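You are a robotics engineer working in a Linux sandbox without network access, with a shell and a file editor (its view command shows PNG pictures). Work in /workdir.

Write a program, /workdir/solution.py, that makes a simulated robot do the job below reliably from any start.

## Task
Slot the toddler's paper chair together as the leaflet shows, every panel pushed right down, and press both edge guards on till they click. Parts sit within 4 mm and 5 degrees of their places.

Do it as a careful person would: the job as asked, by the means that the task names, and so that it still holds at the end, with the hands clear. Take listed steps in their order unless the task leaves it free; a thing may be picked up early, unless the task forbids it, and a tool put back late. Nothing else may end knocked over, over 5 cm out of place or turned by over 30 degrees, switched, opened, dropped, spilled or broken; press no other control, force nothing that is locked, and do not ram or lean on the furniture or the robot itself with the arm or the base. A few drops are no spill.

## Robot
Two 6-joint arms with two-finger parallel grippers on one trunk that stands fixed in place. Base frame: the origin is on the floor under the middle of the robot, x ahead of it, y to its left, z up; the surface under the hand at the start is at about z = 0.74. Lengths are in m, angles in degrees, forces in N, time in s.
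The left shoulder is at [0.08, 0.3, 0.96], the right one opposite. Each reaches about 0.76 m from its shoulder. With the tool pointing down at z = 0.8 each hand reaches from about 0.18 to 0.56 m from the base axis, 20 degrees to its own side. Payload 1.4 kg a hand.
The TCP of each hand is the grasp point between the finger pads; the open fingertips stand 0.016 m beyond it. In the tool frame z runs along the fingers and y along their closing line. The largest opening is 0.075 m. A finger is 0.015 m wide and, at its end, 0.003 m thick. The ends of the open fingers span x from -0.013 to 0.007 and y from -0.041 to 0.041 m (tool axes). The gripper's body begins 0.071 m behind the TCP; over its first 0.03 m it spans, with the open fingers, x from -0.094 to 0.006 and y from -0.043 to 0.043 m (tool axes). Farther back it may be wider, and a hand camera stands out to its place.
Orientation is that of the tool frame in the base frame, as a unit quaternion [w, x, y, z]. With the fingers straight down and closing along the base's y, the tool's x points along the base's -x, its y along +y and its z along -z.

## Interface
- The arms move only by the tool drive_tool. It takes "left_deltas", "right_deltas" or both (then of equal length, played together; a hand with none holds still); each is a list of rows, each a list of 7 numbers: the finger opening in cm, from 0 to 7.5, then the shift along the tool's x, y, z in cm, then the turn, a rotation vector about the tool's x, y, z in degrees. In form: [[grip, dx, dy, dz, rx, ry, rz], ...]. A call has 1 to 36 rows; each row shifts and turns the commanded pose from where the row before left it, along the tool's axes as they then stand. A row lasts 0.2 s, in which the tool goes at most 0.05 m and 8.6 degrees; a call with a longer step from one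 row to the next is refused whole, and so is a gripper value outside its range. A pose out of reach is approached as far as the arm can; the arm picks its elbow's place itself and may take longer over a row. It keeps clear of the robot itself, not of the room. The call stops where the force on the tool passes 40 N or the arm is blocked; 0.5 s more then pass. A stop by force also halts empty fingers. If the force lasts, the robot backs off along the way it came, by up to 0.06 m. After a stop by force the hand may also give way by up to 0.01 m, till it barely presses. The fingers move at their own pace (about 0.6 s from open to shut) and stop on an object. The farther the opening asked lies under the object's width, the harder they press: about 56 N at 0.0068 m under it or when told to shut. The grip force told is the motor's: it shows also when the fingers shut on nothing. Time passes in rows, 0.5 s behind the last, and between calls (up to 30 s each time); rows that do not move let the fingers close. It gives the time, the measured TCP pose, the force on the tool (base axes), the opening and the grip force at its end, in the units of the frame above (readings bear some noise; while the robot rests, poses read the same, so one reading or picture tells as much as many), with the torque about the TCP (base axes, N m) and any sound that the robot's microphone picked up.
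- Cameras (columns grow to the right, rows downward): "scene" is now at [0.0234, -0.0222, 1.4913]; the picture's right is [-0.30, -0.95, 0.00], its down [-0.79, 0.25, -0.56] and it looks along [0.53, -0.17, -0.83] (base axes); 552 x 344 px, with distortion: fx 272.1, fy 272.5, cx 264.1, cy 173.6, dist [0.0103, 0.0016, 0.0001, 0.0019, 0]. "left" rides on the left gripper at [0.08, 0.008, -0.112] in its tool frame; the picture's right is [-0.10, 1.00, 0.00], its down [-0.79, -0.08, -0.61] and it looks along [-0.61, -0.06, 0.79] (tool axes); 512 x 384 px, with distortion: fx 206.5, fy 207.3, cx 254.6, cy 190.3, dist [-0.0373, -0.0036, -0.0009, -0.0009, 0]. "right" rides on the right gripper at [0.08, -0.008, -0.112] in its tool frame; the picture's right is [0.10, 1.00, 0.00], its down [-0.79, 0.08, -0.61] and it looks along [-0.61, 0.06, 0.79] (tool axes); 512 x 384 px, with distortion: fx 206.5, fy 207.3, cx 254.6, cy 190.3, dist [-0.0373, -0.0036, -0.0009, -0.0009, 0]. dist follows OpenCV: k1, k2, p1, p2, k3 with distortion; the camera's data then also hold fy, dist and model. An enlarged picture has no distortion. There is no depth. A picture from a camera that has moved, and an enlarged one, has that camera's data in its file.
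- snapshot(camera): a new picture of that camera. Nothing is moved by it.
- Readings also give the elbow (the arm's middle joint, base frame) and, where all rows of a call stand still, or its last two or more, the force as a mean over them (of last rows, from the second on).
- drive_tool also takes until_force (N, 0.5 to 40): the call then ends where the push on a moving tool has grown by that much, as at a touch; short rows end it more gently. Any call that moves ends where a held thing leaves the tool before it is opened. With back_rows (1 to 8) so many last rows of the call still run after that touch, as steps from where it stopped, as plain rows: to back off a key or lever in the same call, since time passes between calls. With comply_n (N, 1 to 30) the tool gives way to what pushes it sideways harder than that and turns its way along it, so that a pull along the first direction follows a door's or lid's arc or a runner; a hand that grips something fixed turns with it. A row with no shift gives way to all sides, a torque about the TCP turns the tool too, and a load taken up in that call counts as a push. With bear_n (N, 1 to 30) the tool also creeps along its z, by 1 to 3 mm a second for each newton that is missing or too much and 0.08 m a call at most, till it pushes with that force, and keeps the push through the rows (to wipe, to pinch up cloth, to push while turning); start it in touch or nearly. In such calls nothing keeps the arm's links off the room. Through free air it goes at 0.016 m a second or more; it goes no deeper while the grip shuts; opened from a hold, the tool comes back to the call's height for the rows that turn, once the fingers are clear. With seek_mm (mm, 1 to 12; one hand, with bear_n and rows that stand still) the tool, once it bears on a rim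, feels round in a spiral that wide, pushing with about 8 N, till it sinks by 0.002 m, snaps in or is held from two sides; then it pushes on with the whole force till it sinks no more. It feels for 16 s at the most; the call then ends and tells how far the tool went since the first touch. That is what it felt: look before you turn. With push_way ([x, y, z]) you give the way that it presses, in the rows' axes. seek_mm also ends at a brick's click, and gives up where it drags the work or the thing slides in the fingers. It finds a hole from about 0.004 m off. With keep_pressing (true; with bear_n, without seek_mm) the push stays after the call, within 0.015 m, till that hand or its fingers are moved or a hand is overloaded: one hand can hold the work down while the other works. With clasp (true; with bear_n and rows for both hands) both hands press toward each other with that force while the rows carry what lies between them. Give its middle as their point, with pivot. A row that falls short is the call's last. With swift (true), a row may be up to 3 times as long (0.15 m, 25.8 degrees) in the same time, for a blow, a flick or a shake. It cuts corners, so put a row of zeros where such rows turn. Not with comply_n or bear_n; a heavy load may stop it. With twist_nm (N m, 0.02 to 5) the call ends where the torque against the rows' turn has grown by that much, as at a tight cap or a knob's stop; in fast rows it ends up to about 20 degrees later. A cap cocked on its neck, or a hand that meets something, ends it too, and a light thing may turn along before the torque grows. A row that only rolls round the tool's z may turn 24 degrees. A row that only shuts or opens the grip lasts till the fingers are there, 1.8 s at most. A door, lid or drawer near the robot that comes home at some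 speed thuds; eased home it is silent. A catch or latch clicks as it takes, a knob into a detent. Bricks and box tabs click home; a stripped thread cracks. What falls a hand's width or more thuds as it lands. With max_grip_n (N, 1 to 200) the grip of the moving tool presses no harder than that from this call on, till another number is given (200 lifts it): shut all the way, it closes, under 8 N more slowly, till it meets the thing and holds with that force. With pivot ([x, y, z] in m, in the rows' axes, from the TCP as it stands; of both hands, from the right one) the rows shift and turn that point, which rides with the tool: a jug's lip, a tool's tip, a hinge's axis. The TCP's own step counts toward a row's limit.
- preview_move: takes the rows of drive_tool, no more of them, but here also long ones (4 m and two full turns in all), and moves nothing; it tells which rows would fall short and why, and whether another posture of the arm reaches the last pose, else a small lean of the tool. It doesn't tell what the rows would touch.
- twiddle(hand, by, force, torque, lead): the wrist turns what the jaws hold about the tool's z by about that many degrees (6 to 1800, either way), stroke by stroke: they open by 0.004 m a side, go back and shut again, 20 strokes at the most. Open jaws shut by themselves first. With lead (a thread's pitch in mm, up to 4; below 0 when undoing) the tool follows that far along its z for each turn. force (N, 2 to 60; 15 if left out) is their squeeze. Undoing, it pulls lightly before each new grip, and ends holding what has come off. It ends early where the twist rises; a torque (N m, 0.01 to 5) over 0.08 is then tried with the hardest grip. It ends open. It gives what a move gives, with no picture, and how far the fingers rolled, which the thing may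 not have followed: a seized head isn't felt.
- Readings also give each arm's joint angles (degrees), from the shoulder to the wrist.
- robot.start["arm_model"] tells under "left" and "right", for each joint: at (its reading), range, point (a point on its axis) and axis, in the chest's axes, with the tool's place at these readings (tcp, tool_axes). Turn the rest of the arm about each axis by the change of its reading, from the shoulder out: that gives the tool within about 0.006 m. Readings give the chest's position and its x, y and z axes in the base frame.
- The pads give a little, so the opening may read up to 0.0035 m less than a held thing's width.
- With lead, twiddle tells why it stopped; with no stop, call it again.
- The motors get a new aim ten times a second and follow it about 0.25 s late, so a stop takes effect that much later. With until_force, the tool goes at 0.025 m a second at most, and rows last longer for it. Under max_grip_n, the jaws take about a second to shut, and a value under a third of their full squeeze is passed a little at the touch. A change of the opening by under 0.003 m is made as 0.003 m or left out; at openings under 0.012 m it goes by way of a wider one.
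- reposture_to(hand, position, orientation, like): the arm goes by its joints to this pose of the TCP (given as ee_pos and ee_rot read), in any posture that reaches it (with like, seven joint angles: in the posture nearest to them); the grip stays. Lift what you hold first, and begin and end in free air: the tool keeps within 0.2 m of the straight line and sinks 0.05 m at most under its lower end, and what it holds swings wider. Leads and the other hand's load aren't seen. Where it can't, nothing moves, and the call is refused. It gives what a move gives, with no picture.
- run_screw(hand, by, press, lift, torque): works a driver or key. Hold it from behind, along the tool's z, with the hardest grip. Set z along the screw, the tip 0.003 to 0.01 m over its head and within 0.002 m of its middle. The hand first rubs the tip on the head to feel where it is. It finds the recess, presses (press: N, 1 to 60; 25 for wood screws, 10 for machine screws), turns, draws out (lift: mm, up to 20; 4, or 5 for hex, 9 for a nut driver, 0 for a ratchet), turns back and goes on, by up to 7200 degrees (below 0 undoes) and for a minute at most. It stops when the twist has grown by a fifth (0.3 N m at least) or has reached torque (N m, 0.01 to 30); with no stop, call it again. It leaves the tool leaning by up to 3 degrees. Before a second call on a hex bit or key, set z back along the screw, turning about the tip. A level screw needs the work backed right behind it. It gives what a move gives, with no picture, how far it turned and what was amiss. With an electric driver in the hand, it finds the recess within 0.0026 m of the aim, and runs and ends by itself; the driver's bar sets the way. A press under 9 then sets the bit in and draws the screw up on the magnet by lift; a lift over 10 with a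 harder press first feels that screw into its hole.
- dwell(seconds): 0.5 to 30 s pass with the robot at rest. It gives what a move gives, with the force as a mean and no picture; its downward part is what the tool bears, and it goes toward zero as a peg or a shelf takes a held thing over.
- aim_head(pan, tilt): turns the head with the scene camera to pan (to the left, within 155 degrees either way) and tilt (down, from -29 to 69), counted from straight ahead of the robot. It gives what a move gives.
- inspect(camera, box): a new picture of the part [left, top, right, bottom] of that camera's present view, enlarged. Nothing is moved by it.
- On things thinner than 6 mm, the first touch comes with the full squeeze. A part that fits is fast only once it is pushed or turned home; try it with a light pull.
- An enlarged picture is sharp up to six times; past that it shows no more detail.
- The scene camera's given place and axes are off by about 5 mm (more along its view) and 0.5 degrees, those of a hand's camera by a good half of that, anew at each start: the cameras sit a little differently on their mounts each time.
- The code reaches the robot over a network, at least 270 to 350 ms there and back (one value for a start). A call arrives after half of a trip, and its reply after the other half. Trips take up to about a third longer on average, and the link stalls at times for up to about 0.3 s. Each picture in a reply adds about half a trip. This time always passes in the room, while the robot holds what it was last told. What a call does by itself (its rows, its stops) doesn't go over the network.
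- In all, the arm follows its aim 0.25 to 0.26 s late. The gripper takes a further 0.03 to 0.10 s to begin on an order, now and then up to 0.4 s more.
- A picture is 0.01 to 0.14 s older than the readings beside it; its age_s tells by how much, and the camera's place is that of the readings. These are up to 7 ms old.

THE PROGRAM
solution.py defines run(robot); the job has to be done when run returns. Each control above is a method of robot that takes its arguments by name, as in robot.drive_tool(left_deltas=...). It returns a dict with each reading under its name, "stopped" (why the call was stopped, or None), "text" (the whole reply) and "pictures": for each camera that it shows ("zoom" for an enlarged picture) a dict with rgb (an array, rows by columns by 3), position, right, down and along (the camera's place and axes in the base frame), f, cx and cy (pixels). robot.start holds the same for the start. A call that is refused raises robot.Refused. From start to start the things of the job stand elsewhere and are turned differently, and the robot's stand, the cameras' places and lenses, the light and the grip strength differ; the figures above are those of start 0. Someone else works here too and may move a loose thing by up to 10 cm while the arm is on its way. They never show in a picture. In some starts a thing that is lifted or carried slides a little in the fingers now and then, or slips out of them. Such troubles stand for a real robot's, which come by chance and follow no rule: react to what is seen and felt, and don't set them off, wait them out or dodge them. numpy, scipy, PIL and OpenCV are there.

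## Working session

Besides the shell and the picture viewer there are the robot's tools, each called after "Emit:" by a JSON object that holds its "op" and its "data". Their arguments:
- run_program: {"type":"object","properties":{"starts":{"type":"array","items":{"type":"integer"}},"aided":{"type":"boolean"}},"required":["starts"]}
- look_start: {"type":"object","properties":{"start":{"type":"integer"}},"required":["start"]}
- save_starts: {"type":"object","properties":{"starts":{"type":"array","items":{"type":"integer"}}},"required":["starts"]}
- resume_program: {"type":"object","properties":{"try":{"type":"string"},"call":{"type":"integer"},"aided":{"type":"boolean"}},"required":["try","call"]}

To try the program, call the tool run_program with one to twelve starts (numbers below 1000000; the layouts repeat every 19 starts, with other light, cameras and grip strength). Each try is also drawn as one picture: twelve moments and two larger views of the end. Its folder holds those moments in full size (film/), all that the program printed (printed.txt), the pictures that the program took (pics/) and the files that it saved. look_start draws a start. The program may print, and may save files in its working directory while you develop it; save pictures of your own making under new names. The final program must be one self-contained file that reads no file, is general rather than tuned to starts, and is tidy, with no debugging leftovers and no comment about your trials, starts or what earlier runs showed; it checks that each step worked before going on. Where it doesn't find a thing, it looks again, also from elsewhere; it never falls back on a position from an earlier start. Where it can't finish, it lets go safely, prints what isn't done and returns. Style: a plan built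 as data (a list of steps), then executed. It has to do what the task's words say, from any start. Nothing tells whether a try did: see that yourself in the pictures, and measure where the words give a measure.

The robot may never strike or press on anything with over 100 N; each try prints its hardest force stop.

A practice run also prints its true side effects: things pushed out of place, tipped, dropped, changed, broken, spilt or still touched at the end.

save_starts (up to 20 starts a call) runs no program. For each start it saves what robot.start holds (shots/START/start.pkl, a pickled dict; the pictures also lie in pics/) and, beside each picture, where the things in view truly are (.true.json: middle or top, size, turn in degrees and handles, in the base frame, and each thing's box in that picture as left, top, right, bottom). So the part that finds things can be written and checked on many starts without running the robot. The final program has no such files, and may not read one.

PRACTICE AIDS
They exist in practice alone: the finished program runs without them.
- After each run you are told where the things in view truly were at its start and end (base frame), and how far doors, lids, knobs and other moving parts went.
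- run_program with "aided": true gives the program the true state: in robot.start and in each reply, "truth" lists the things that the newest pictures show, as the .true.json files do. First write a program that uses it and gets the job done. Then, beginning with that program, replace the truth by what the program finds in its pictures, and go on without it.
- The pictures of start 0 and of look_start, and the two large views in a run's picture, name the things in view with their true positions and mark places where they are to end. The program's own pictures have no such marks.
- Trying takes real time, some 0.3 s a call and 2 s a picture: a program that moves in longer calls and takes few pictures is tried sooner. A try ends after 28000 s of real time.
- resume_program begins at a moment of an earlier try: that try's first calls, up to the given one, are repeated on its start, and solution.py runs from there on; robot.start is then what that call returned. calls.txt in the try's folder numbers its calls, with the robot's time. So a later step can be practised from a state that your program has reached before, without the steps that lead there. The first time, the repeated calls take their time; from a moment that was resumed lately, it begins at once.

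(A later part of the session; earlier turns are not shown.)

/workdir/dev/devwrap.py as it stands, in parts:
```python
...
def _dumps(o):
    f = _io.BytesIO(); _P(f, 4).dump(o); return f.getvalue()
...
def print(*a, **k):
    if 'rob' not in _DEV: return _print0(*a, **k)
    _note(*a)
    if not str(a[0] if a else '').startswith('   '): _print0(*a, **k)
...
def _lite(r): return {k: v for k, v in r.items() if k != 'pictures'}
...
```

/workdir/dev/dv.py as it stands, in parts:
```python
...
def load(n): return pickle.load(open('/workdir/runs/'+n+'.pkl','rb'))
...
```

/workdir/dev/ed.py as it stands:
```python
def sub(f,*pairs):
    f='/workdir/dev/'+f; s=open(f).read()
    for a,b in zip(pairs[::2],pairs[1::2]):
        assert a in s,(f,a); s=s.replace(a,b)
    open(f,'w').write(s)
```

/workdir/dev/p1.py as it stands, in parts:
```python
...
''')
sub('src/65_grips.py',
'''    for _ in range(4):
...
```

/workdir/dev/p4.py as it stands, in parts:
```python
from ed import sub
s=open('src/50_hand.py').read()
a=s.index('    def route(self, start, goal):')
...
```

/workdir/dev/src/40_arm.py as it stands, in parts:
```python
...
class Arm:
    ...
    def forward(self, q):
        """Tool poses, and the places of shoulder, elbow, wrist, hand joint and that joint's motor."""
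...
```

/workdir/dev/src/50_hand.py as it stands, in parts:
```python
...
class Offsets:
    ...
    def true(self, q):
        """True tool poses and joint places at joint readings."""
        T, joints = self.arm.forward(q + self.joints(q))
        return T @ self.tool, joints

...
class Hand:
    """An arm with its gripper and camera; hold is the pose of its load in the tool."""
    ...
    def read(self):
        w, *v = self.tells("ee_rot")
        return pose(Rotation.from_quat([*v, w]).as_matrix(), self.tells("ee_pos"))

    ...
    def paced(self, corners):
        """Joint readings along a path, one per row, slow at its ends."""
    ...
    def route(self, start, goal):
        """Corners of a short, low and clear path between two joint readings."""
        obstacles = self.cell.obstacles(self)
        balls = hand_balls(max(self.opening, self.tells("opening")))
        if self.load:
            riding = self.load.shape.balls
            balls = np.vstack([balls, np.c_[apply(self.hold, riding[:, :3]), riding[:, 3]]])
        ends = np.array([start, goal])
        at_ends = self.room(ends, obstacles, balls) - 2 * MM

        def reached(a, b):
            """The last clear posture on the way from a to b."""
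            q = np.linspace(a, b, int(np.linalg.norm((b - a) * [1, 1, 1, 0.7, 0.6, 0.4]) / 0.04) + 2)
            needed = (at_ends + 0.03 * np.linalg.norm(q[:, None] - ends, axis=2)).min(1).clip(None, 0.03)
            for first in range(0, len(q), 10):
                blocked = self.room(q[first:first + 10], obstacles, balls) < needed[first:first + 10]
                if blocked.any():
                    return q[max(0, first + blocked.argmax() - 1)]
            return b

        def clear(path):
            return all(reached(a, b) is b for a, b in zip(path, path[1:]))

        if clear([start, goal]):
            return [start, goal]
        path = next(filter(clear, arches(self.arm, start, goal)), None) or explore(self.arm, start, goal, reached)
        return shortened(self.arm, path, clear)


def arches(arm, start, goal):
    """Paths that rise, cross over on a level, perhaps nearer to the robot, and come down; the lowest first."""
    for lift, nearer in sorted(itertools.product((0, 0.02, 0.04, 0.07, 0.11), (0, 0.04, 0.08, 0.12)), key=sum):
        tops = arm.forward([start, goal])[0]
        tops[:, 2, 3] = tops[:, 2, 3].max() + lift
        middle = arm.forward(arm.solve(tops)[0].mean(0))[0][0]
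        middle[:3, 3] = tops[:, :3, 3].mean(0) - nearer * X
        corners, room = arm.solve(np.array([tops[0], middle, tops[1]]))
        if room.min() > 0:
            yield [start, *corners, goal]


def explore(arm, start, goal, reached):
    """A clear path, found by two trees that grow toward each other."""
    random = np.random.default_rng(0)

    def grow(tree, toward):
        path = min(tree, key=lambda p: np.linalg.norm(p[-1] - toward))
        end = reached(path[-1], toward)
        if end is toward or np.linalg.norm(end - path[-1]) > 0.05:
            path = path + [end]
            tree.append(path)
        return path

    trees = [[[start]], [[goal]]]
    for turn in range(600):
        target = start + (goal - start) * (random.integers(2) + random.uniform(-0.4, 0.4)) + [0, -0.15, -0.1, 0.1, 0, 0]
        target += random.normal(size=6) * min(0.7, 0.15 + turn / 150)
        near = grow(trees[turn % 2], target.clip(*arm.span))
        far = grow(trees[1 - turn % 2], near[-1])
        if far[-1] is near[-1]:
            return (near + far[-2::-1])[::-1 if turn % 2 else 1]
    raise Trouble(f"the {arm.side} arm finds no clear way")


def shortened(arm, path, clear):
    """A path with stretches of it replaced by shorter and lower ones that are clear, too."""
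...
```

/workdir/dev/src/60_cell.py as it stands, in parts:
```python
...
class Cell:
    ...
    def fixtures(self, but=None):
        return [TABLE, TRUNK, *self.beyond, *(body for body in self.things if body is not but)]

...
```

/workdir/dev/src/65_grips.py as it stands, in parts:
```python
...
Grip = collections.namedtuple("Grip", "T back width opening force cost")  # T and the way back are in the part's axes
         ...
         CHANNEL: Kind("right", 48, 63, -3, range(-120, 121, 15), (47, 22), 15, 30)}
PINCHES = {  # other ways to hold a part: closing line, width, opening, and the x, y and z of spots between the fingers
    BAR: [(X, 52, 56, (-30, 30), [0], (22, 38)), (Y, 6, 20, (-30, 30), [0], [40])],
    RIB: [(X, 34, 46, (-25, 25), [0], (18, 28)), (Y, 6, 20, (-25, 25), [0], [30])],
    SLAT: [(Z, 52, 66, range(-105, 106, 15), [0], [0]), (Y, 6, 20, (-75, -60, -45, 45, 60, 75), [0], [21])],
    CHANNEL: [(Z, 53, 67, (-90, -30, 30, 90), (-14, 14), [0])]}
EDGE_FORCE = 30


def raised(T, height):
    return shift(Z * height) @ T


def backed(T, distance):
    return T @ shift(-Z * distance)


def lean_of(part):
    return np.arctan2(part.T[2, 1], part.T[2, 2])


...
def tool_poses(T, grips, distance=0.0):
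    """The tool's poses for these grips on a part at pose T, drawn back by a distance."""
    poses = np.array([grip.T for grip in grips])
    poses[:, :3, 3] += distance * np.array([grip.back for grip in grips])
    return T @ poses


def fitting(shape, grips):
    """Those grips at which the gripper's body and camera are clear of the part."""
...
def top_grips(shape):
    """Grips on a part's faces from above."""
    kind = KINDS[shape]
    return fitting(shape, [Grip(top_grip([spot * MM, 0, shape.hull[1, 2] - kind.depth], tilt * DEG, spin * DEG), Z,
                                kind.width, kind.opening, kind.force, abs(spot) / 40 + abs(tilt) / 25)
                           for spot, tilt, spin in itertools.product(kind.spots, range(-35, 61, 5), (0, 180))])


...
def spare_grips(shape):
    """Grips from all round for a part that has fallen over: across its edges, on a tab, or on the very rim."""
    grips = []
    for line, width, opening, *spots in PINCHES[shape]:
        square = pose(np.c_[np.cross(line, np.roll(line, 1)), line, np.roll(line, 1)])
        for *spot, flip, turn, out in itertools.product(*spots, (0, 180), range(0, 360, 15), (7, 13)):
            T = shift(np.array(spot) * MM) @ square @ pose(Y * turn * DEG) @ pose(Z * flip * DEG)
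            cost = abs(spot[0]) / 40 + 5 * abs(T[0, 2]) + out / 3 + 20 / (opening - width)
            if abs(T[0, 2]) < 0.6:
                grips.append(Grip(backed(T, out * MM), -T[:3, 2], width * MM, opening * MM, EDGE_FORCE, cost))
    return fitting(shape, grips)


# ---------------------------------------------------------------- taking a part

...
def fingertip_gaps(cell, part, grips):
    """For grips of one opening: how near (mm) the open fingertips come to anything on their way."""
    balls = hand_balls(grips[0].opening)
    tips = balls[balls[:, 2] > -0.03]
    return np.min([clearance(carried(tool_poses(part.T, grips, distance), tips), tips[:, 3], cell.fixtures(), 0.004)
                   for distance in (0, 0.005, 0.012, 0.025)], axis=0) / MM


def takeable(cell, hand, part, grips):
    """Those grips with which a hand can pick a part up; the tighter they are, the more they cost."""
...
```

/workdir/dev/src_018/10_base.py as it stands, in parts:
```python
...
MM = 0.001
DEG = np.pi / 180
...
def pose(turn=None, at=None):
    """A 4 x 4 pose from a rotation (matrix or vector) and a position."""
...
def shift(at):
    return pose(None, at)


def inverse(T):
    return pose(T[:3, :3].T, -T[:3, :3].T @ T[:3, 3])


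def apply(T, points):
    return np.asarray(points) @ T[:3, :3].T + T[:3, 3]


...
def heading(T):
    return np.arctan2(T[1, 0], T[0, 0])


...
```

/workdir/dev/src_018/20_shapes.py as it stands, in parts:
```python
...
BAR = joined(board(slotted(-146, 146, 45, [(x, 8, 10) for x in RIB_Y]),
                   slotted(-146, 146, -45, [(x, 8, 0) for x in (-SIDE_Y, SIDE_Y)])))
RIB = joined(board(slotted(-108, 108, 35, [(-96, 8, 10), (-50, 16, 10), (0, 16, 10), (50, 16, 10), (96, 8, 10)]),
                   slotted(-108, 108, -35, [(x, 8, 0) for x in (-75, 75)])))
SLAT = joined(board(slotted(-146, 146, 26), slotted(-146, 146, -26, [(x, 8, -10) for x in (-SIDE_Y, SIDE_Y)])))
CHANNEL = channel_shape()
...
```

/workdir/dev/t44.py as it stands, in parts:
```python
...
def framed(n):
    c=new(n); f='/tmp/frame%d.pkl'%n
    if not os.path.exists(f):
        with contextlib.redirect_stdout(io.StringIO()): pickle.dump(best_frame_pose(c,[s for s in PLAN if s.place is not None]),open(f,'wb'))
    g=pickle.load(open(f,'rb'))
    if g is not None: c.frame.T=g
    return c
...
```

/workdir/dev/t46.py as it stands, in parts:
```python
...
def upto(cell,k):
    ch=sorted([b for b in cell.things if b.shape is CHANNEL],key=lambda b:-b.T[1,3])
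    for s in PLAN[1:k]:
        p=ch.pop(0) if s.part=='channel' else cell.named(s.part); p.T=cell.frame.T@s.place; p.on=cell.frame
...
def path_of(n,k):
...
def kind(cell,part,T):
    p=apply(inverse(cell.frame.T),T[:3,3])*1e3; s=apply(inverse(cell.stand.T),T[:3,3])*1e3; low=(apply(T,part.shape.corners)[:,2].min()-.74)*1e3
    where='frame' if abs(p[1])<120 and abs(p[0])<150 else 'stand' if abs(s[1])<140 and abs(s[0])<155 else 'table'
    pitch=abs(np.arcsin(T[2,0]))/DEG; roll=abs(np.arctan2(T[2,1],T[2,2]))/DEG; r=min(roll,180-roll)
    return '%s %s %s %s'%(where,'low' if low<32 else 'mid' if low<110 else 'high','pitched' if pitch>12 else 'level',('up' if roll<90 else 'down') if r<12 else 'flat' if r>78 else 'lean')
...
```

```bash
cd /workdir/dev; cat > t49.py <<'E'
"""route benchmark with loads"""
from t46 import *
F='/tmp/routes.pkl'
if not os.path.exists(F):
    cases=[]; route=Hand.route
    def spy(h,a,b):
        if h.load:
            c=h.cell; rb,rd=c.robot,c.reading; c.robot=None; c.reading=_lite(rd); cases.append((n,k,_dumps((h,a,b)))); c.robot,c.reading=rb,rd; raise Stop
        return [a,b]
    from dv import _lite,_dumps
    Hand.route=spy
    for n in (0,1,3,5,8,11,13,17):
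        for k in (1,2,4,6,9,11): path_of(n,k)
    pickle.dump(cases,open(F,'wb')); Hand.route=route
out=collections.defaultdict(list); tt=[]
for n,k,b in pickle.load(open(F,'rb')):
    h,a,g=loads(b); t=time.time()
    try: p=h.route(a,g)
    except Trouble: out[k].append('fail'); continue
    tt.append(time.time()-t); q=h.paced(p); T=h.offsets.true(q)[0]@h.hold
    out[k].append('%d/%d/%d'%((T[:,2,3].max()-T[[0,-1],2,3].max())*100,len(q),np.degrees(np.arccos(T[:,2,2].clip(-1,1))).max()))
for k in out: print(k,' '.join(out[k]))
print('time',np.mean(tt).round(2),max(tt))
E
time python3 t49.py
```

```text
1 20/18/29 19/17/24 17/18/32 18/19/24 19/17/29 17/17/11 23/22/43 17/20/46
2 14/15/26 15/14/23 13/15/34 12/16/31 11/15/27 16/19/44 13/16/30 9/15/33
4 1/11/3 24/20/48 1/10/0 21/17/48 1/9/0 1/11/2 2/16/10 15/14/26
6 13/19/28 15/18/27 5/14/9 8/13/14 3/14/18 14/18/23 18/16/28 5/15/7
9 25/30/71 18/19/27 10/16/24 17/22/11 21/27/44 25/28/56 21/19/24 16/19/12
11 0/9/3 2/9/0 15/16/28 5/12/0 1/11/0 0/11/4 4/11/0 6/13/2
time 1.18 2.4426088333129883
real	1m16.929s
user	1m16.642s
sys	0m0.453s
```

```bash
cd /workdir/dev; cp src/50_hand.py /tmp/50_before.py; python3 - <<'E'
from ed import sub
s=open('src/50_hand.py').read()
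a=s.index('def arches'); b=s.index('def explore')
s=s[:a]+s[b:]
s=s.replace('''        path = next(filter(clear, arches(self.arm, start, goal)), None) or explore(self.arm, start, goal, reached)
        return shortened(self.arm, path, clear)''','''        return shortened(self.arm, explore(self.arm, start, goal, reached), clear)''')
s=s.replace('''    trees = [[[start]], [[goal]]]
    for turn in range(600):
        target = start + (goal - start) * (random.integers(2) + random.uniform(-0.4, 0.4)) + [0, -0.15, -0.1, 0.1, 0, 0]
        target += random.normal(size=6) * min(0.7, 0.15 + turn / 150)
        near = grow(trees[turn % 2], target.clip(*arm.span))
''','''    trees, level = [[[start]], [[goal]]], arm.forward([start, goal])[0][:, 2, 3].max()
    for turn in range(600):
        targets = start + (goal - start) * random.uniform(-0.1, 1.1) + random.normal(size=(30, 6)) * min(0.7, 0.15 + turn / 150)
        targets = targets.clip(*arm.span)
        heights = arm.forward(targets)[0][:, 2, 3] - level
        near = grow(trees[turn % 2], targets[abs(heights - random.uniform(0, 0.04 + 0.002 * turn)).argmin()])
''')
open('src/50_hand.py','w').write(s)
E
time python3 t49.py
```

```text
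1 18/23/47 6/24/37 17/19/41 4/17/40 6/14/18 10/16/21 6/19/12 7/14/21
2 5/13/12 15/16/22 5/16/32 3/15/21 1/13/5 3/15/35 7/17/13 6/15/35
4 3/11/12 5/15/15 7/13/29 5/11/18 3/10/14 3/10/3 4/11/15 4/12/11
6 4/18/11 4/15/21 2/14/9 10/16/28 2/14/17 1/14/14 5/23/64 0/16/15
9 17/24/49 21/27/49 6/17/20 6/20/21 5/15/13 4/17/19 6/20/27 5/17/12
11 9/12/28 0/10/14 7/16/6 4/15/41 7/15/27 10/16/45 7/11/8 11/20/36
time 1.79 3.9998981952667236
real	1m26.784s
user	1m24.602s
sys	0m2.081s
```

```bash
cd /workdir/dev
(timeout 560 python3 t46.py b 0 2 4 6 8 10 12 > /tmp/l_a.txt 2>&1 &) ; timeout 560 python3 t46.py b 1 3 5 7 9 11 13 > /tmp/l_b.txt 2>&1; sleep 5; cat /tmp/l_a.txt /tmp/l_b.txt | cut -c1-260; cat t34.py t36.py t37.py
```

```text
0 rear bar top 1.17 1 {'stand low level lean': 5, 'table low level lean': 3, 'stand mid level flat': 1, 'table low level flat': 1}
0 right rib top 1.01 1 {'stand low level flat': 2, 'table low level lean': 1, 'frame low pitched lean': 1, 'table low level flat': 4, 'frame low pitched flat': 1, 'frame high level flat': 1}
0 channel top 1.01 2 {'table low level up': 4, 'table low level flat': 2, 'table low level down': 2, 'table low pitched flat': 1, 'table mid pitched lean': 1}
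0 green slat top 1.12 1 {'stand low level lean': 3, 'stand low level flat': 2, 'stand low pitched lean': 3, 'table high pitched flat': 1, 'table low pitched lean': 1}
2 rear bar top 1.01 1 {'stand low level lean': 5, 'frame mid pitched flat': 1, 'table mid level lean': 1, 'table mid pitched lean': 2, 'table low level flat': 1}
2 left rib top 0.99 2 {'stand low level flat': 2, 'stand low level lean': 1, 'table low level flat': 5, 'frame mid pitched up': 1, 'table low level lean': 1}
2 channel top 1.04 2 {'table low level up': 5, 'table low level flat': 2, 'table low level down': 1, 'table low pitched flat': 1, 'table low pitched lean': 1}
2 red slat top 1.10 1 {'table low level lean': 2, 'stand low level flat': 5, 'stand low pitched lean': 1, 'stand low pitched flat': 1, 'stand low level lean': 1}
4 rear bar top 1.03 2 {'table low level lean': 3, 'stand low level lean': 1, 'frame low level flat': 1, 'table low pitched flat': 1, 'stand low level flat': 1, 'table low level flat': 1, 'frame low pitched lean': 1, 'table mid pitched lean': 1}
4 middle rib top 1.01 1 {'stand low level flat': 2, 'table low level lean': 1, 'frame high level flat': 3, 'frame mid level lean': 1, 'table low level flat': 1, 'table low pitched up': 1, 'table low pitched lean': 1}
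4 channel top 0.98 2 {'table low level up': 3, 'table mid level flat': 1, 'table low pitched lean': 4, 'table mid level up': 1, 'table low pitched up': 1}
4 yellow slat top 1.07 2 {'stand low level flat': 5, 'table low level lean': 1, 'table high level flat': 1, 'frame high level flat': 2, 'table low pitched lean': 1}
6 rear bar top 1.03 1 {'table low level lean': 2, 'stand low level lean': 5, 'frame low pitched lean': 1, 'table low pitched lean': 1, 'table mid pitched lean': 1}
6 right rib top 1.02 1 {'stand low level lean': 2, 'frame high level flat': 4, 'stand low level flat': 1, 'table low level lean': 1, 'table low level down': 1, 'table low pitched lean': 1}
6 channel top 1.12 3 {'table low level up': 7, 'table low level flat': 2, 'table low level down': 1}
6 green slat top 1.09 1 {'stand low level lean': 3, 'stand low level flat': 2, 'table low level lean': 2, 'frame high level flat': 1, 'table low level flat': 2}
8 rear bar top 1.05 1 {'table low level lean': 2, 'stand low level lean': 2, 'stand mid level lean': 1, 'table mid pitched lean': 1, 'frame low pitched lean': 1, 'stand low pitched lean': 2, 'stand mid pitched lean': 1}
8 left rib top 1.03 1 {'stand low level lean': 3, 'table low level flat': 1, 'table low level lean': 5, 'frame high level flat': 1}
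8 channel top 0.99 1 {'table low level up': 3, 'table mid level flat': 2, 'table low pitched lean': 1, 'frame high level up': 2, 'table mid pitched flat': 1, 'table mid pitched up': 1}
8 red slat top 1.12 1 {'table low level lean': 2, 'stand low level flat': 6, 'stand low level lean': 1, 'table low level flat': 1}
10 rear bar top 1.03 1 {'stand low level lean': 1, 'table low level lean': 1, 'frame low pitched lean': 2, 'stand mid pitched lean': 2, 'table mid pitched lean': 1, 'stand low pitched lean': 1, 'table mid pitched flat': 1, 'table low level flat': 1}
10 middle rib top 1.01 1 {'stand low level lean': 2, 'stand low level flat': 2, 'frame high level flat': 3, 'table low pitched lean': 1, 'table low level lean': 1, 'table low level up': 1}
10 channel top 1.03 3 {'table low level up': 8, 'table low pitched up': 1, 'table low level flat': 1}
10 yellow slat top 0.99 1 {'stand low level flat': 8, 'stand low level lean': 2}
12 rear bar top 1.05 1 {'table low level lean': 3, 'stand mid level lean': 1, 'stand low level lean': 1, 'table mid pitched lean': 1, 'table low level flat': 1, 'frame low pitched lean': 3}
12 right rib top 1.02 1 {'stand low level flat': 2, 'frame high level flat': 3, 'table low level lean': 2, 'table low level flat': 1, 'stand low level lean': 1, 'table low level up': 1}
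12 channel top 0.98 2 {'table low level up': 5, 'table low pitched down': 2, 'frame high level up': 1, 'table low pitched lean': 1, 'table low level flat': 1}
12 green slat top 1.05 1 {'stand low level lean': 2, 'stand low level flat': 5, 'table low level lean': 1, 'stand low pitched flat': 1, 'table high level flat': 1}
1 front bar top 1.14 1 {'stand low level flat': 4, 'stand low level lean': 2, 'frame high level flat': 1, 'stand low pitched lean': 1, 'table low level flat': 1, 'table low level lean': 1}
1 middle rib top 1.03 1 {'stand low level lean': 1, 'stand low level flat': 3, 'stand low pitched flat': 1, 'table low level flat': 2, 'table low pitched lean': 3}
1 channel top 0.98 3 {'table low level up': 7, 'table low level flat': 3}
1 yellow slat top 1.08 1 {'stand low level flat': 6, 'table low level flat': 4}
3 front bar top 1.04 1 {'table low level lean': 1, 'stand low level flat': 5, 'stand low pitched lean': 1, 'stand low level lean': 3}
3 right rib top 1.02 1 {'stand low level flat': 1, 'stand low level lean': 1, 'table low level lean': 6, 'frame high level flat': 1, 'frame low level flat': 1}
3 channel top 1.03 3 {'table low level up': 10}
3 green slat top 1.10 1 {'stand low level flat': 6, 'stand low level lean': 2, 'table low level lean': 2}
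5 front bar top 1.01 1 {'stand low level flat': 3, 'stand low level lean': 3, 'stand low pitched flat': 1, 'table low level lean': 1, 'table low level flat': 1, 'table low pitched lean': 1}
5 left rib top 1.00 1 {'stand low level lean': 1, 'stand low level flat': 4, 'table low level lean': 1, 'table low level flat': 4}
5 channel top 0.98 2 {'table low level up': 4, 'table low level flat': 4, 'table mid pitched up': 1, 'table low pitched up': 1}
5 red slat top 1.03 2 {'table low level flat': 6, 'table low level lean': 2, 'stand low level flat': 2}
7 front bar top 1.03 1 {'stand low level lean': 6, 'table low level lean': 1, 'stand low level flat': 3}
7 middle rib top 0.99 1 {'stand low level flat': 2, 'stand low level lean': 1, 'frame high level flat': 5, 'table low level flat': 2}
7 channel top 1.02 2 {'table low level up': 4, 'table low level flat': 5, 'table low pitched lean': 1}
7 yellow slat top 1.08 1 {'stand low level flat': 7, 'table low level flat': 1, 'table low level lean': 1, 'table low level up': 1}
9 front bar top 1.05 1 {'stand low level lean': 1, 'stand low level flat': 3, 'table low pitched lean': 4, 'table low pitched flat': 1, 'table low level lean': 1}
9 right rib top 1.03 2 {'stand low level flat': 7, 'stand low level lean': 1, 'table low level flat': 2}
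9 channel top 1.19 3 {'table low level up': 7, 'table low level flat': 2, 'frame high pitched lean': 1}
9 green slat top 0.99 1 {'stand low level lean': 2, 'stand low level flat': 6, 'table low level flat': 2}
11 front bar top 1.01 1 {'table low level lean': 1, 'stand low level lean': 4, 'stand low level flat': 3, 'stand low pitched flat': 2}
11 left rib top 1.00 1 {'stand low level flat': 2, 'stand low level lean': 1, 'table low level flat': 2, 'table high level flat': 1, 'table low level lean': 3, 'frame low pitched lean': 1}
11 channel top 1.02 2 {'table low level up': 5, 'table low level flat': 4, 'table low level down': 1}
11 red slat top 1.11 1 {'stand low level flat': 6, 'table low level lean': 1, 'table low pitched lean': 1, 'table low level flat': 1, 'stand low level lean': 1}
13 front bar top 1.05 2 {'stand low level lean': 3, 'frame low level flat': 2, 'table low level lean': 2, 'stand low level flat': 1, 'table low pitched lean': 1, 'frame high level flat': 1}
13 middle rib top 1.02 1 {'stand low level flat': 1, 'stand low level lean': 1, 'table low level lean': 1, 'table low level flat': 3, 'frame high level flat': 3, 'table low pitched flat': 1}
13 channel top 1.02 3 {'table low level up': 6, 'table low level flat': 2, 'table low level down': 2}
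13 yellow slat top 1.08 2 {'stand low level flat': 3, 'table low level lean': 2, 'table low level flat': 2, 'stand low level lean': 1, 'frame high level flat': 1, 'table low pitched lean': 1}
from dv import *
import dv
def pv(run,n,cell,kind):
    p=json.load(open('/workdir/runs/%s/pics/%03d_%s.json'%(run,n,kind))); p['rgb']=cv2.imread('/workdir/runs/%s/pics/%03d_%s.png'%(run,n,kind))[...,::-1].copy()
    return View(p,camera_pose(p)@cell.head_fix)
def upgrade(cell):
    cell.lost=getattr(cell,'lost',[])
    for h in cell.hands: h.last_grip=getattr(h,'last_grip',None); h.watching=getattr(h,'watching',None)
if __name__=='__main__':
    run='017_start91'; cell=loads(open('/workdir/runs/%s/ck_9.pkl'%run,'rb').read()); upgrade(cell)
    g=[b for b in cell.things if b.name=='green slat'][0]; cell.things.remove(g); g.T=raised(g.T,.1); g.on=None
    vs=iter([pv(run,401,cell,'scene'),pv(run,403,cell,'zoom')]+[pv(run,404,cell,'zoom')]*3); cell.head_view=lambda *a:next(vs)
    t=time.time(); print(cell.find_fallen(g),time.time()-t)
    p=cell.things[-1]; print(apply(inverse(cell.frame.T),p.T[:3,3])*1e3)
    mont([draw(pv(run,404,cell,'zoom'),[p],cell.things)],1)
    open('c91.pkl','wb').write(dv._dumps(cell.things))
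    place=PLAN[10].place; t=time.time(); e,grip=plan_edge_grip(cell,p,place); print(e,grip.T[:3,2],time.time()-t)
    fs=sorted(takeable(cell,cell.left,p,top_grips(SLAT)+spare_grips(SLAT)),key=lambda g:g.cost)
    for f in fs[:8]:
        b=hand_balls(f.opening); print((p.T@f.T)[:3,2].round(2),round(f.cost,1),(f.T[:3,3]*1e3).round(),f.T[:3,2].round(2),f.T[:3,0].round(2),f.width,clearance(carried((p.T@f.T)[None],b),b[:,3],cell.fixtures(p))*1e3)
    plan_hand_over(cell,cell.left,p,[grip]); print(time.time()-t)
"""mock: recovery planning for fallen parts. t36.py start case..."""
from sim import *
dv.find_guards=lambda c:c.waiting("guard")
n=int(sys.argv[1])
def lay(cell,name,roll,foot_y,foot_z):
    p=cell.named(name); p.on=None; lo=p.shape.hull[0,2]; y=apply(inverse(cell.stand.T),p.T[:3,3])
    p.T=cell.stand.T@pose(X*roll*DEG,[y[0],y[1]+foot_y*MM,foot_z*MM])@shift(-Z*lo); return p
def upto(cell,k):
    ch=sorted([b for b in cell.things if b.shape is CHANNEL],key=lambda b:-b.T[1,3])
    for s in PLAN[1:k]:
        p=ch.pop(0) if s.part=='channel' else cell.named(s.part); p.T=cell.frame.T@s.place; p.on=cell.frame
base=new(n); g=best_frame_pose(base,[s for s in PLAN if s.place is not None])
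cases=dict(barflat=(1,'rear bar',90,-10,3),bar2flat=(2,'front bar',90,-3,28),barlean=(1,'rear bar',-19,6,26),bar2lean=(2,'front bar',-27,2,26),
 ribflat=(3,'right rib',90,-3,28),riblean=(3,'right rib',-28,0,26),ribup=(3,'right rib',-18,11,26),greenlean=(10,'green slat',-42,-2,27),greenright=(10,'green slat',42,2,27),greenup=(10,'green slat',-18,17,26),greenupr=(10,'green slat',18,-17,26),
 yellowflat=(11,'yellow slat',90,-3,28),redflat=(12,'red slat',-90,-40,28),chan=(9,'channel',90,0,0),chan2=(9,'channel',-90,0,0),slatseat=(11,'yellow slat',90,0,0))
for c in sys.argv[2:] or cases:
    k,name,roll,fy,fz=cases[c]; cell=new(n)
    if g is not None: cell.frame.T=g
    upto(cell,k)
    if name=='channel':
        p=cell.waiting('channel')[0]; p.T=pose(Z*heading(p.T),[*p.T[:2,3],.74+.033])@pose(X*roll*DEG)
    elif c=='slatseat':
        p=cell.named(name); p.on=None; p.T=cell.frame.T@in_chair(-20,0,163,-80)@pose(X*roll*DEG)
    else: lay(cell,name,roll,fy,fz)
    t=time.time(); print('==',n,c,end=' ')
    try: PLAN[k].do(cell,PLAN[k].part,PLAN[k].place); print('OK',round(time.time()-t))
    except Trouble as e: print('TROUBLE',e,round(time.time()-t),cell.robot.calls)
"""why no hand-over: t37.py start case"""
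import sys
cs=sys.argv[2:]; sys.argv=sys.argv[:2]+['none']
src=open('t36.py').read().split('for c in sys.argv')[0]
exec(src)
for c in cs:
    k,name,roll,fy,fz=cases[c]; cell=new(n)
    if g is not None: cell.frame.T=g
    upto(cell,k)
    if c=='slatseat':
        p=cell.named(name); p.on=None; p.T=cell.frame.T@in_chair(-20,0,163,-80)@pose(X*roll*DEG)
    else: p=lay(cell,name,roll,fy,fz)
    hand=cell.left; print('==',c,p.T[:3,3].round(3),round(heading(p.T)/DEG),'frame',cell.frame.T[:2,3].round(3),round(heading(cell.frame.T)/DEG))
    grips=top_grips(p.shape)+spare_grips(p.shape); obstacles=cell.fixtures(p)
    for opening,group in itertools.groupby(grips,lambda g:g.opening):
        some=list(group); balls=hand_balls(opening); poses=tool_poses(p.T,some); tips=balls[balls[:,2]>-.03]
        ease=hand.ease((poses,opening,obstacles),(tool_poses(p.T,some,.06),opening,obstacles),(raised(poses,.1),opening,[]))
        gaps=np.min([clearance(carried(tool_poses(p.T,some,d),tips),tips[:,3],cell.fixtures(),.004) for d in (0,.005,.012,.025)],axis=0)/MM
        print(' opening',opening,len(some),'ease>3',(ease>3).sum(),'gap>.5',(gaps>.5).sum(),'both',((ease>3)&(gaps>.5)).sum(),'best gap among easy',gaps[ease>3].max(initial=-99).round(1),'best ease among gap',ease[gaps>.5].max(initial=-99).round(1))
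    firsts=takeable(cell,hand,p,grips)
    if p.shape is SLAT: seconds=[plan_edge_grip(cell,p,PLAN[k].place)[1]]
    else:
        gs=top_grips(p.shape); e=slotting_ease(cell,cell.right,p,PLAN[k].place,gs).max(0); seconds=[g_._replace(cost=g_.cost+12-e_) for g_,e_ in zip(gs,e) if e_>2]
    pairs=grip_pairs(firsts,seconds) if seconds and firsts else []
    print(' firsts',len(firsts),'seconds',len(seconds),'pairs',len(pairs))
    for f in sorted(firsts,key=lambda f:f.cost)[:5]: print('   ',(f.T[:3,3]/MM).round(),f.T[:3,2].round(2),f.T[:3,0].round(2),round(f.cost,1))
```

```bash
cd /workdir/dev; cat > t50.py <<'E'
"""pick-up coverage on landing poses: t50.py layouts..."""
from t46 import *
def cases(n,tag='b',every=1):
    last=None
    for j,(k,i,a,e) in enumerate(pickle.load(open('/tmp/land_%s_%d.pkl'%(tag,n),'rb'))):
        if j%every: continue
        if k!=last: cell=framed(n); upto(cell,k); last=k
        p=cell.things[i]; p.T=e; p.on=None
        yield j,k,cell,p
def descr(cell,p):
    return '%s %s p%d r%d'%(kind(cell,p,p.T),p.T[:3,3].round(2),np.arcsin(p.T[2,0])/DEG,lean_of(p)/DEG)
if __name__=='__main__':
    tot=collections.Counter(); bad=[]; t0=time.time()
    for n in map(int,sys.argv[2:]):
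        for j,k,cell,p in cases(n,every=int(sys.argv[1])):
            g=top_grips(p.shape)+spare_grips(p.shape); c=[len(takeable(cell,h,p,g)) for h in cell.hands]; nm=p.name.split()[-1]
            tot[nm,sum(c)>0]+=1
            if not sum(c): bad.append((n,j)); print(n,j,p.name,descr(cell,p))
    print(sorted(tot.items()),round(time.time()-t0)); pickle.dump(bad,open('/tmp/bad_%s.pkl'%sys.argv[2],'wb'))
E
python3 - <<'E'
from ed import sub
s=open('src/65_grips.py').read()
a=s.index('PINCHES = {'); b=s.index('EDGE_FORCE = 30')
s=s[:a]+'''PINCHES = {  # other ways to hold a part: closing line, width, opening, and the x, y and z of spots between the fingers
    BAR: [(X, 52, 56, [30], [0], (22, 38)), (X, 22, 26, [135], [0], (-38, -15)), (Y, 6, 20, (30, 90, 139), [0], (40, -40))],
    RIB: [(X, 34, 46, [25], [0], (18, 28)), (X, 34, 38, [75], [0], [28]), (X, 29, 33, [93.5], [0], [-28]),
          (Z, 70, 75, (25, 58), [0], [0]), (Y, 6, 20, (25, 62, 103), [0], (30, -30))],
    SLAT: [(Z, 52, 66, (0, 30, 60, 90, 137), [0], [0]), (Y, 6, 20, (20, 60, 100, 139), [0], (21, -21))],
    CHANNEL: [(Z, 53, 67, (30, 90, 137), (-14, 14), [0]), (Y, 48, 63, (30, 90, 137), [0], (-14, 14))]}
'''+s[b:]
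a=s.index('    grips = []\n    for line, width'); b=s.index('# ---------------------------------------------------------------- taking a part')
s=s[:a]+'''    grips = []
    for line, width, opening, xs, *spots in PINCHES[shape]:
        square = pose(np.c_[np.cross(line, np.roll(line, 1)), line, np.roll(line, 1)])
        for *spot, flip, turn, askew, out in itertools.product(
                {*xs, *(-x for x in xs)}, *spots, (0, 180), range(0, 360, 15), (0, -20, 20) if width < 20 else [0], (7, 13)):
            T = shift(np.array(spot) * MM) @ square @ pose(Y * turn * DEG) @ pose(X * askew * DEG) @ pose(Z * flip * DEG)
            cost = abs(spot[0]) / 40 + 5 * abs(T[0, 2]) + out / 3 + 20 / (opening - width) + abs(askew) / 5
            grips.append(Grip(backed(T, out * MM), -T[:3, 2], width * MM, opening * MM, EDGE_FORCE, cost))
    return fitting(shape, grips)


'''+s[b:]
open('src/65_grips.py','w').write(s)
E
(timeout 560 python3 t50.py 2 0 2 4 6 8 10 12 > /tmp/l_a.txt 2>&1 &) ; timeout 560 python3 t50.py 2 1 3 5 7 9 11 13 > /tmp/l_b.txt 2>&1; sleep 8; cat /tmp/l_a.txt /tmp/l_b.txt | cut -c1-260
```

```text
1 6 front bar table low level flat [0.18 0.09 0.74] p0 r89
3 8 front bar stand low level flat [0.28 0.32 0.76] p2 r101
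3 30 green slat stand low level flat [0.36 0.5  0.77] p0 r90
5 30 red slat table low level flat [0.54 0.54 0.75] p0 r-101
5 32 red slat table low level flat [0.32 0.23 0.74] p0 r89
5 34 red slat table low level flat [0.34 0.22 0.74] p0 r90
5 38 red slat table low level flat [0.36 0.21 0.75] p0 r-79
7 34 yellow slat table low level flat [0.17 0.31 0.74] p0 r89
9 22 channel table low level flat [ 0.58 -0.27  0.76] p0 r-90
13 36 yellow slat table low level flat [0.4  0.24 0.74] p0 r-89
[(('bar', False), 2), (('bar', True), 33), (('channel', False), 1), (('channel', True), 34), (('rib', True), 35), (('slat', False), 7), (('slat', True), 28)] 220
```

```bash
cd /workdir/dev; sleep 10; cat /tmp/l_a.txt | cut -c1-260; cat > t51.py <<'E'
"""why no pick-up: t51.py n:j ..."""
from t50 import *
for a in sys.argv[1:]:
    n,J=map(int,a.split(':'))
    for j,k,cell,p in cases(n):
        if j!=J: continue
        print('==',a,p.name,descr(cell,p),'yaw',round(heading(p.T)/DEG),'stand',(apply(inverse(cell.stand.T),p.T[:3,3])*1e3).round(),'frame',(apply(inverse(cell.frame.T),p.T[:3,3])*1e3).round())
        grips=top_grips(p.shape)+spare_grips(p.shape); obstacles=cell.fixtures(p)
        for hand in cell.hands:
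          for opening,group in itertools.groupby(grips,lambda g:g.opening):
            some=list(group); poses=tool_poses(p.T,some)
            ease=hand.ease((poses,opening,obstacles),(tool_poses(p.T,some,.065),opening,obstacles),(raised(poses,.1),opening,[]))
            if ease.max()<-3: continue
            gaps=fingertip_gaps(cell,p,some)
            print(' ',hand.side,'opening',opening,len(some),'ease>3',(ease>3).sum(),'gap>-.7',(gaps>-.7).sum(),'best gap among easy',gaps[ease>3].max(initial=-99).round(1),'best ease among gap',ease[gaps>-.7].max(initial=-99).round(1))
E
python3 t51.py 3:8 3:30 5:30 5:32 5:38 13:36 9:22
```

```text
== 3:8 front bar stand low level flat [0.28 0.32 0.76] p2 r101 yaw -30 stand [-81. -97.  23.] frame [-62. 247.  23.]
  left opening 0.056 368 ease>3 0 gap>-.7 50 best gap among easy -99.0 best ease among gap -2.2
  left opening 0.026000000000000002 368 ease>3 0 gap>-.7 39 best gap among easy -99.0 best ease among gap 1.0
== 3:30 green slat stand low level flat [0.36 0.5  0.77] p0 r90 yaw -2 stand [-6. 80. 28.] frame [ 40. 410.  28.]
  left opening 0.066 516 ease>3 0 gap>-.7 3 best gap among easy -99.0 best ease among gap -17.7
== 5:30 red slat table low level flat [0.54 0.54 0.75] p0 r-101 yaw -14 stand [  7. 163.   7.] frame [130. 469.   7.]
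  left opening 0.02 2820 ease>3 0 gap>-.7 0 best gap among easy -99.0 best ease among gap -99.0
== 5:32 red slat table low level flat [0.32 0.23 0.74] p0 r89 yaw -5 stand [-136. -194.    3.] frame [-112.  169.    3.]
== 5:38 red slat table low level flat [0.36 0.21 0.75] p0 r-79 yaw 3 stand [ -89. -201.    7.] frame [-68. 149.   7.]
  left opening 0.02 2820 ease>3 0 gap>-.7 13 best gap among easy -99.0 best ease among gap 0.5
== 13:36 yellow slat table low level flat [0.4  0.24 0.74] p0 r-89 yaw -5 stand [ -92. -181.    3.] frame [-20. 149.   3.]
== 9:22 channel table low level flat [ 0.58 -0.27  0.76] p0 r-90 yaw -15 stand [  43. -498.   24.] frame [ 137. -199.   24.]
  right opening 0.067 648 ease>3 0 gap>-.7 130 best gap among easy -99.0 best ease among gap -1.9
```

```bash
cd /workdir/dev; cat /tmp/l_a.txt | cut -c1-260; ps aux | grep t50 | head -3
```

```text
0 6 rear bar stand low level lean [0.48 0.08 0.78] p-4 r68
0 8 rear bar stand low level lean [0.51 0.08 0.78] p-8 r68
2 18 left rib table low level flat [0.32 0.12 0.74] p0 r90
6 0 rear bar table low level lean [0.45 0.18 0.76] p0 r107
10 36 yellow slat stand low level lean [0.25 0.17 0.77] p0 r-132
12 0 rear bar table low level lean [0.38 0.18 0.76] p0 r113
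12 26 channel table low level up [ 0.3  -0.16  0.77] p0 r0
12 34 green slat stand low level flat [0.4  0.34 0.77] p0 r-89
[(('bar', False), 4), (('bar', True), 31), (('channel', False), 1), (('channel', True), 34), (('rib', False), 1), (('rib', True), 34), (('slat', False), 2), (('slat', True), 33)] 263
agent    10224  0.0  0.0   4320  2660 ?        S    20:51   0:00 grep t50
```

```bash
cd /workdir/runs; for r in 017_start91 018_start97 018_start99 018_start101 018_start103; do echo "== $r"; grep -nE "fallen|slipped|test drop|checkpoint" $r/notes.txt | grep -B1 -E "fallen|slipped|test drop" | grep -v '^--' | cut -c1-130 | awk '!/fallen/ || c++<40' | head -34; done; head -c 900 018_start97/calls.txt
```

```text
== 017_start91
161:== checkpoint 9 call 348 clock 519.3 16:10:20
167:green slat: the green slat slipped out of the left hand
== 018_start97
182:== checkpoint 9 call 400 clock 551.0 18:55:37
188:test drop of green slat
189:green slat: the green slat slipped out of the left hand
190:   fallen green slat 29 0.88 [0.423 0.423 0.784] -10 [-0.01  0.57  0.82]
197:   fallen green slat 34 0.81 [0.424 0.426 0.781] -11 [ 0.01 -0.73  0.68]
200:   fallen green slat 46 0.86 [0.42 0.41 0.78] -11 [-0.01  0.01  1.  ]
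208:green slat: the green slat slipped out of the left hand
209:   fallen green slat 53 0.72 [0.461 0.22  0.77 ] -6 [ 0.   -0.92  0.4 ]
214:== checkpoint 10 call 480 clock 669.9 19:03:02
226:yellow slat: the yellow slat slipped out of the right hand
227:   fallen yellow slat 27 0.93 [ 0.457 -0.018  0.894] -83 [0.01 0.99 0.1 ]
228:   fallen green slat 53 0.77 [0.461 0.22  0.769] -6 [ 0.   -0.92  0.4 ]
231:   fallen yellow slat 2 0.6 [0.451 0.009 0.898] -84 [ 0.03 -0.99 -0.11]
232:   fallen yellow slat 2 0.94 [ 0.456 -0.017  0.893] -84 [0.02 1.   0.04]
233:   fallen yellow slat 0 0.0 [ 0.496 -0.037  0.778] -113 [ 0.   -0.48  0.88]
234:   fallen green slat 52 0.75 [0.467 0.224 0.758] -6 [ 0.02  1.   -0.04]
235:   fallen yellow slat 9 0.55 [0.435 0.009 0.92 ] -84 [ 0.03 -0.11  0.99]
236:   fallen yellow slat -6 0.62 [ 0.452 -0.015  0.9  ] -84 [0.03 0.99 0.11]
237:   fallen green slat 50 0.76 [0.461 0.22  0.769] -6 [-0.   -0.92  0.39]
238:   fallen yellow slat 11 0.86 [0.568 0.008 0.778] -83 [0.   0.52 0.85]
239:   fallen green slat 50 0.74 [0.462 0.22  0.77 ] -6 [ 0.   -0.91  0.41]
242:   fallen yellow slat 3 0.46 [0.574 0.028 0.769] -65 [ 0.   -0.86  0.51]
243:   fallen yellow slat -11 0.61 [ 0.451 -0.014  0.901] -85 [0.04 0.99 0.12]
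244:   fallen green slat 60 0.75 [0.467 0.224 0.759] -6 [ 0.02  1.   -0.03]
245:   fallen green slat 53 0.74 [0.462 0.22  0.769] -6 [ 0.   -0.92  0.39]
246:   fallen yellow slat -6 0.52 [ 0.458 -0.05   0.899] -85 [ 0.05 -0.99 -0.11]
247:   fallen yellow slat -10 0.57 [ 0.452 -0.002  0.899] -84 [0.02 0.99 0.11]
248:   fallen green slat 53 0.74 [0.468 0.225 0.758] -7 [ 0.02  1.   -0.04]
250:   fallen yellow slat 12 0.72 [0.452 0.009 0.895] -84 [ 0.02 -1.   -0.05]
251:   fallen green slat 56 0.78 [0.463 0.221 0.765] -6 [ 0.   -0.96  0.27]
317:== checkpoint 13 call 752 clock 1096.5 19:34:24
364:   fallen yellow slat 2 0.38 [ 0.388 -0.054  0.771] -57 [0.   0.84 0.54]
365:   fallen yellow slat 1 0.5 [ 0.547 -0.014  0.77 ] -111 [0.01 0.87 0.5 ]
366:   fallen yellow slat 0 1.0 [ 0.532 -0.033  0.779] -114 [ 0.   -0.5   0.87]
== 018_start99
17:== checkpoint 0 call 37 clock 54.5 18:08:41
24:rear bar: the rear bar slipped out of the left hand
29:   fallen rear bar 48 0.93 [0.424 0.136 0.788] 5 [-0.04  0.7   0.72]
39:   fallen rear bar 57 0.94 [0.428 0.105 0.792] 6 [-0.01  0.47  0.89]
48:   fallen rear bar 59 0.9 [0.431 0.097 0.79 ] 4 [-0.01  0.53  0.85]
63:   fallen channel 47 0.94 [ 0.408 -0.231  0.778] -7 [-0.01  0.01  1.  ]
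64:   fallen rear bar 54 0.95 [0.436 0.088 0.792] 3 [-0.01  0.48  0.88]
87:== checkpoint 2 call 233 clock 353.5 18:29:00
101:   fallen rear bar 45 0.95 [0.439 0.106 0.751] 2 [-0.02  1.    0.01]
126:== checkpoint 7 call 321 clock 479.0 18:40:14
132:test drop of channel
133:channel: the channel slipped out of the right hand
136:   fallen rear bar 41 0.91 [0.437 0.105 0.755] 2 [-0.03  1.   -0.  ]
198:== checkpoint 10 call 494 clock 722.4 18:59:15
204:test drop of yellow slat
205:yellow slat: the yellow slat slipped out of the left hand
206:   fallen yellow slat 45 0.86 [0.382 0.367 0.778] 10 [-0.    0.03  1.  ]
207:   fallen rear bar 1 1.0 [ 0.474 -0.012  0.758] -34 [ 0. -1.  0.]
208:   fallen yellow slat 49 0.85 [0.382 0.366 0.778] 10 [-0.01  0.02  1.  ]
209:   fallen rear bar 35 0.89 [0.436 0.105 0.755] 2 [-0.03  1.    0.02]
257:== checkpoint 12 call 639 clock 924.1 19:12:27
264:   fallen rear bar 2 0.5 [0.473 0.005 0.758] -34 [ 0.   -1.   -0.01]
265:   fallen rear bar 1 1.0 [0.464 0.002 0.78 ] 14 [ 0.   -0.86  0.5 ]
266:   fallen rear bar 41 0.9 [0.438 0.107 0.754] 2 [-0.03  1.    0.02]
272:   fallen rear bar 40 0.91 [0.437 0.107 0.756] 2 [-0.03  1.    0.02]
278:   fallen rear bar 41 0.92 [0.437 0.107 0.756] 2 [-0.03  1.    0.02]
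284:   fallen rear bar 38 0.9 [0.437 0.107 0.757] 2 [-0.03  1.    0.01]
292:== checkpoint 13 call 688 clock 1028.8 19:19:23
299:   fallen rear bar 36 0.93 [0.437 0.107 0.756] 2 [-0.03  1.    0.01]
305:   fallen rear bar 41 0.93 [0.437 0.107 0.756] 2 [-0.03  1.    0.02]
311:   fallen rear bar 41 0.89 [0.437 0.107 0.756] 2 [-0.03  1.   -0.  ]
317:   fallen rear bar 40 0.9 [0.437 0.107 0.755] 2 [-0.03  1.    0.  ]
== 018_start101
47:== checkpoint 2 call 98 clock 151.0 18:15:53
54:right rib: the right rib slipped out of the left hand
59:   fallen right rib 8 0.51 [0.602 0.16  0.936] 17 [-0.    0.01  1.  ]
60:   fallen right rib 2 0.5 [0.643 0.171 0.792] 16 [-0.01  0.01  1.  ]
61:   fallen right rib 1 0.71 [0.635 0.163 0.783] 9 [0.02 0.53 0.85]
66:   fallen right rib 7 0.54 [0.609 0.16  0.935] 16 [0. 0. 1.]
67:   fallen right rib 3 0.44 [0.64  0.172 0.79 ] 18 [ 0.   -0.02  1.  ]
68:   fallen right rib 2 0.45 [0.639 0.147 0.786] 13 [ 0.01 -0.45  0.89]
73:   fallen right rib 2 0.22 [0.633 0.168 0.774] 4 [ 0.   -0.83  0.56]
74:   fallen right rib 2 0.57 [0.623 0.16  0.774] 16 [ 0.   -0.88  0.47]
75:   fallen right rib 1 0.6 [0.638 0.151 0.785] 16 [ 0.01 -0.52  0.85]
81:   fallen right rib 3 0.35 [0.636 0.157 0.784] 21 [ 0.01 -0.54  0.84]
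82:   fallen right rib 2 0.5 [0.642 0.171 0.791] 16 [-0.01  0.01  1.  ]
83:   fallen right rib 2 0.49 [0.601 0.161 0.936] 18 [-0.    0.01  1.  ]
88:   fallen right rib 12 0.53 [0.609 0.16  0.935] 16 [-0.    0.01  1.  ]
89:   fallen right rib 5 0.2 [0.639 0.155 0.785] 16 [0.01 0.5  0.86]
90:   fallen right rib 2 0.83 [0.6   0.138 0.775] -5 [-0.   -0.86  0.52]
95:   fallen right rib 5 0.44 [0.599 0.162 0.934] 19 [0.   0.01 1.  ]
96:   fallen right rib 2 0.32 [0.634 0.168 0.775] 4 [-0.   -0.85  0.52]
97:   fallen right rib 1 0.67 [0.639 0.142 0.774] 4 [ 0.   -0.87  0.49]
103:   fallen right rib 3 0.53 [0.635 0.149 0.783] 16 [ 0.01 -0.54  0.84]
104:   fallen right rib 1 0.48 [0.627 0.16  0.782] 24 [ 0.01 -0.5   0.87]
105:   fallen right rib -1 0.52 [0.64  0.173 0.79 ] 18 [-0.  0.  1.]
110:   fallen right rib 3 0.43 [0.64  0.173 0.79 ] 18 [ 0. -0.  1.]
111:   fallen right rib 2 0.0 [0.639 0.152 0.757] -5 [0.   1.   0.02]
112:   fallen right rib 1 0.6 [0.6   0.137 0.775] -5 [-0.   -0.87  0.49]
117:   fallen right rib 4 0.57 [0.599 0.163 0.934] 19 [0.   0.01 1.  ]
118:   fallen right rib 1 0.62 [0.64  0.176 0.79 ] 19 [0.   0.02 1.  ]
119:   fallen right rib 0 0.18 [0.639 0.142 0.774] 4 [ 0.   -0.87  0.49]
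125:   fallen right rib 2 0.58 [0.636 0.148 0.784] 6 [ 0.01 -0.48  0.88]
126:   fallen right rib 2 0.56 [0.638 0.174 0.773] 4 [0.01 0.87 0.49]
127:   fallen right rib 1 0.27 [0.616 0.156 0.787] 24 [0.02 0.49 0.87]
132:   fallen right rib 5 0.51 [0.61  0.162 0.937] 17 [-0.01  0.01  1.  ]
133:   fallen right rib 1 0.33 [0.632 0.172 0.786] 1 [0.   0.5  0.87]
== 018_start103
23:== checkpoint 1 call 45 clock 64.6 18:09:50
28:test drop of front bar
29:front bar: the front bar slipped out of the left hand
34:   fallen front bar 69 0.88 [0.384 0.284 0.796] 2 [-0.01 -0.    1.  ]
202:== checkpoint 11 call 438 clock 634.6 18:54:41
208:test drop of red slat
209:red slat: the red slat slipped out of the left hand
210:   fallen red slat 50 0.88 [0.376 0.472 0.76 ] 1 [ 0.02  1.   -0.03]
1 3.4 s drive_tool
2 4.9 s aim_head
3 5.3 s snapshot
4 6.7 s inspect
5 8.0 s inspect
6 10.1 s inspect
7 10.7 s inspect
8 11.4 s inspect
9 12.1 s inspect
10 17.3 s drive_tool
11 17.6 s snapshot
12 18.2 s inspect
13 21.5 s drive_tool
14 21.9 s snapshot
15 22.4 s inspect
16 24.8 s drive_tool
17 25.9 s drive_tool
18 26.3 s snapshot
19 26.8 s inspect
20 30.6 s drive_tool
21 31.9 s drive_tool
22 33.6 s drive_tool
23 33.9 s snapshot
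24 34.5 s inspect
25 43.5 s drive_tool
26 43.9 s snapshot
27 44.4 s inspect
28 46.5 s drive_tool
29 47.6 s drive_tool
30 48.7 s drive_tool
31 49.0 s snapshot
32 49.6 s inspect
33 51.7 s drive_tool
34 52.7 s drive_tool
35 53.8 s drive_tool
36 55.1 s drive_tool
37 56.2 s drive_tool
38 57.3 s drive_tool
39 58.4 s drive_tool
40 59.7 s drive_tool
41 60.7 s drive_tool
42 62.0 s drive_tool
43 63.3 s drive_tool
44 64.8 s drive_tool
45 65.1 s snapshot
46 65.7 s inspect
47 70
```

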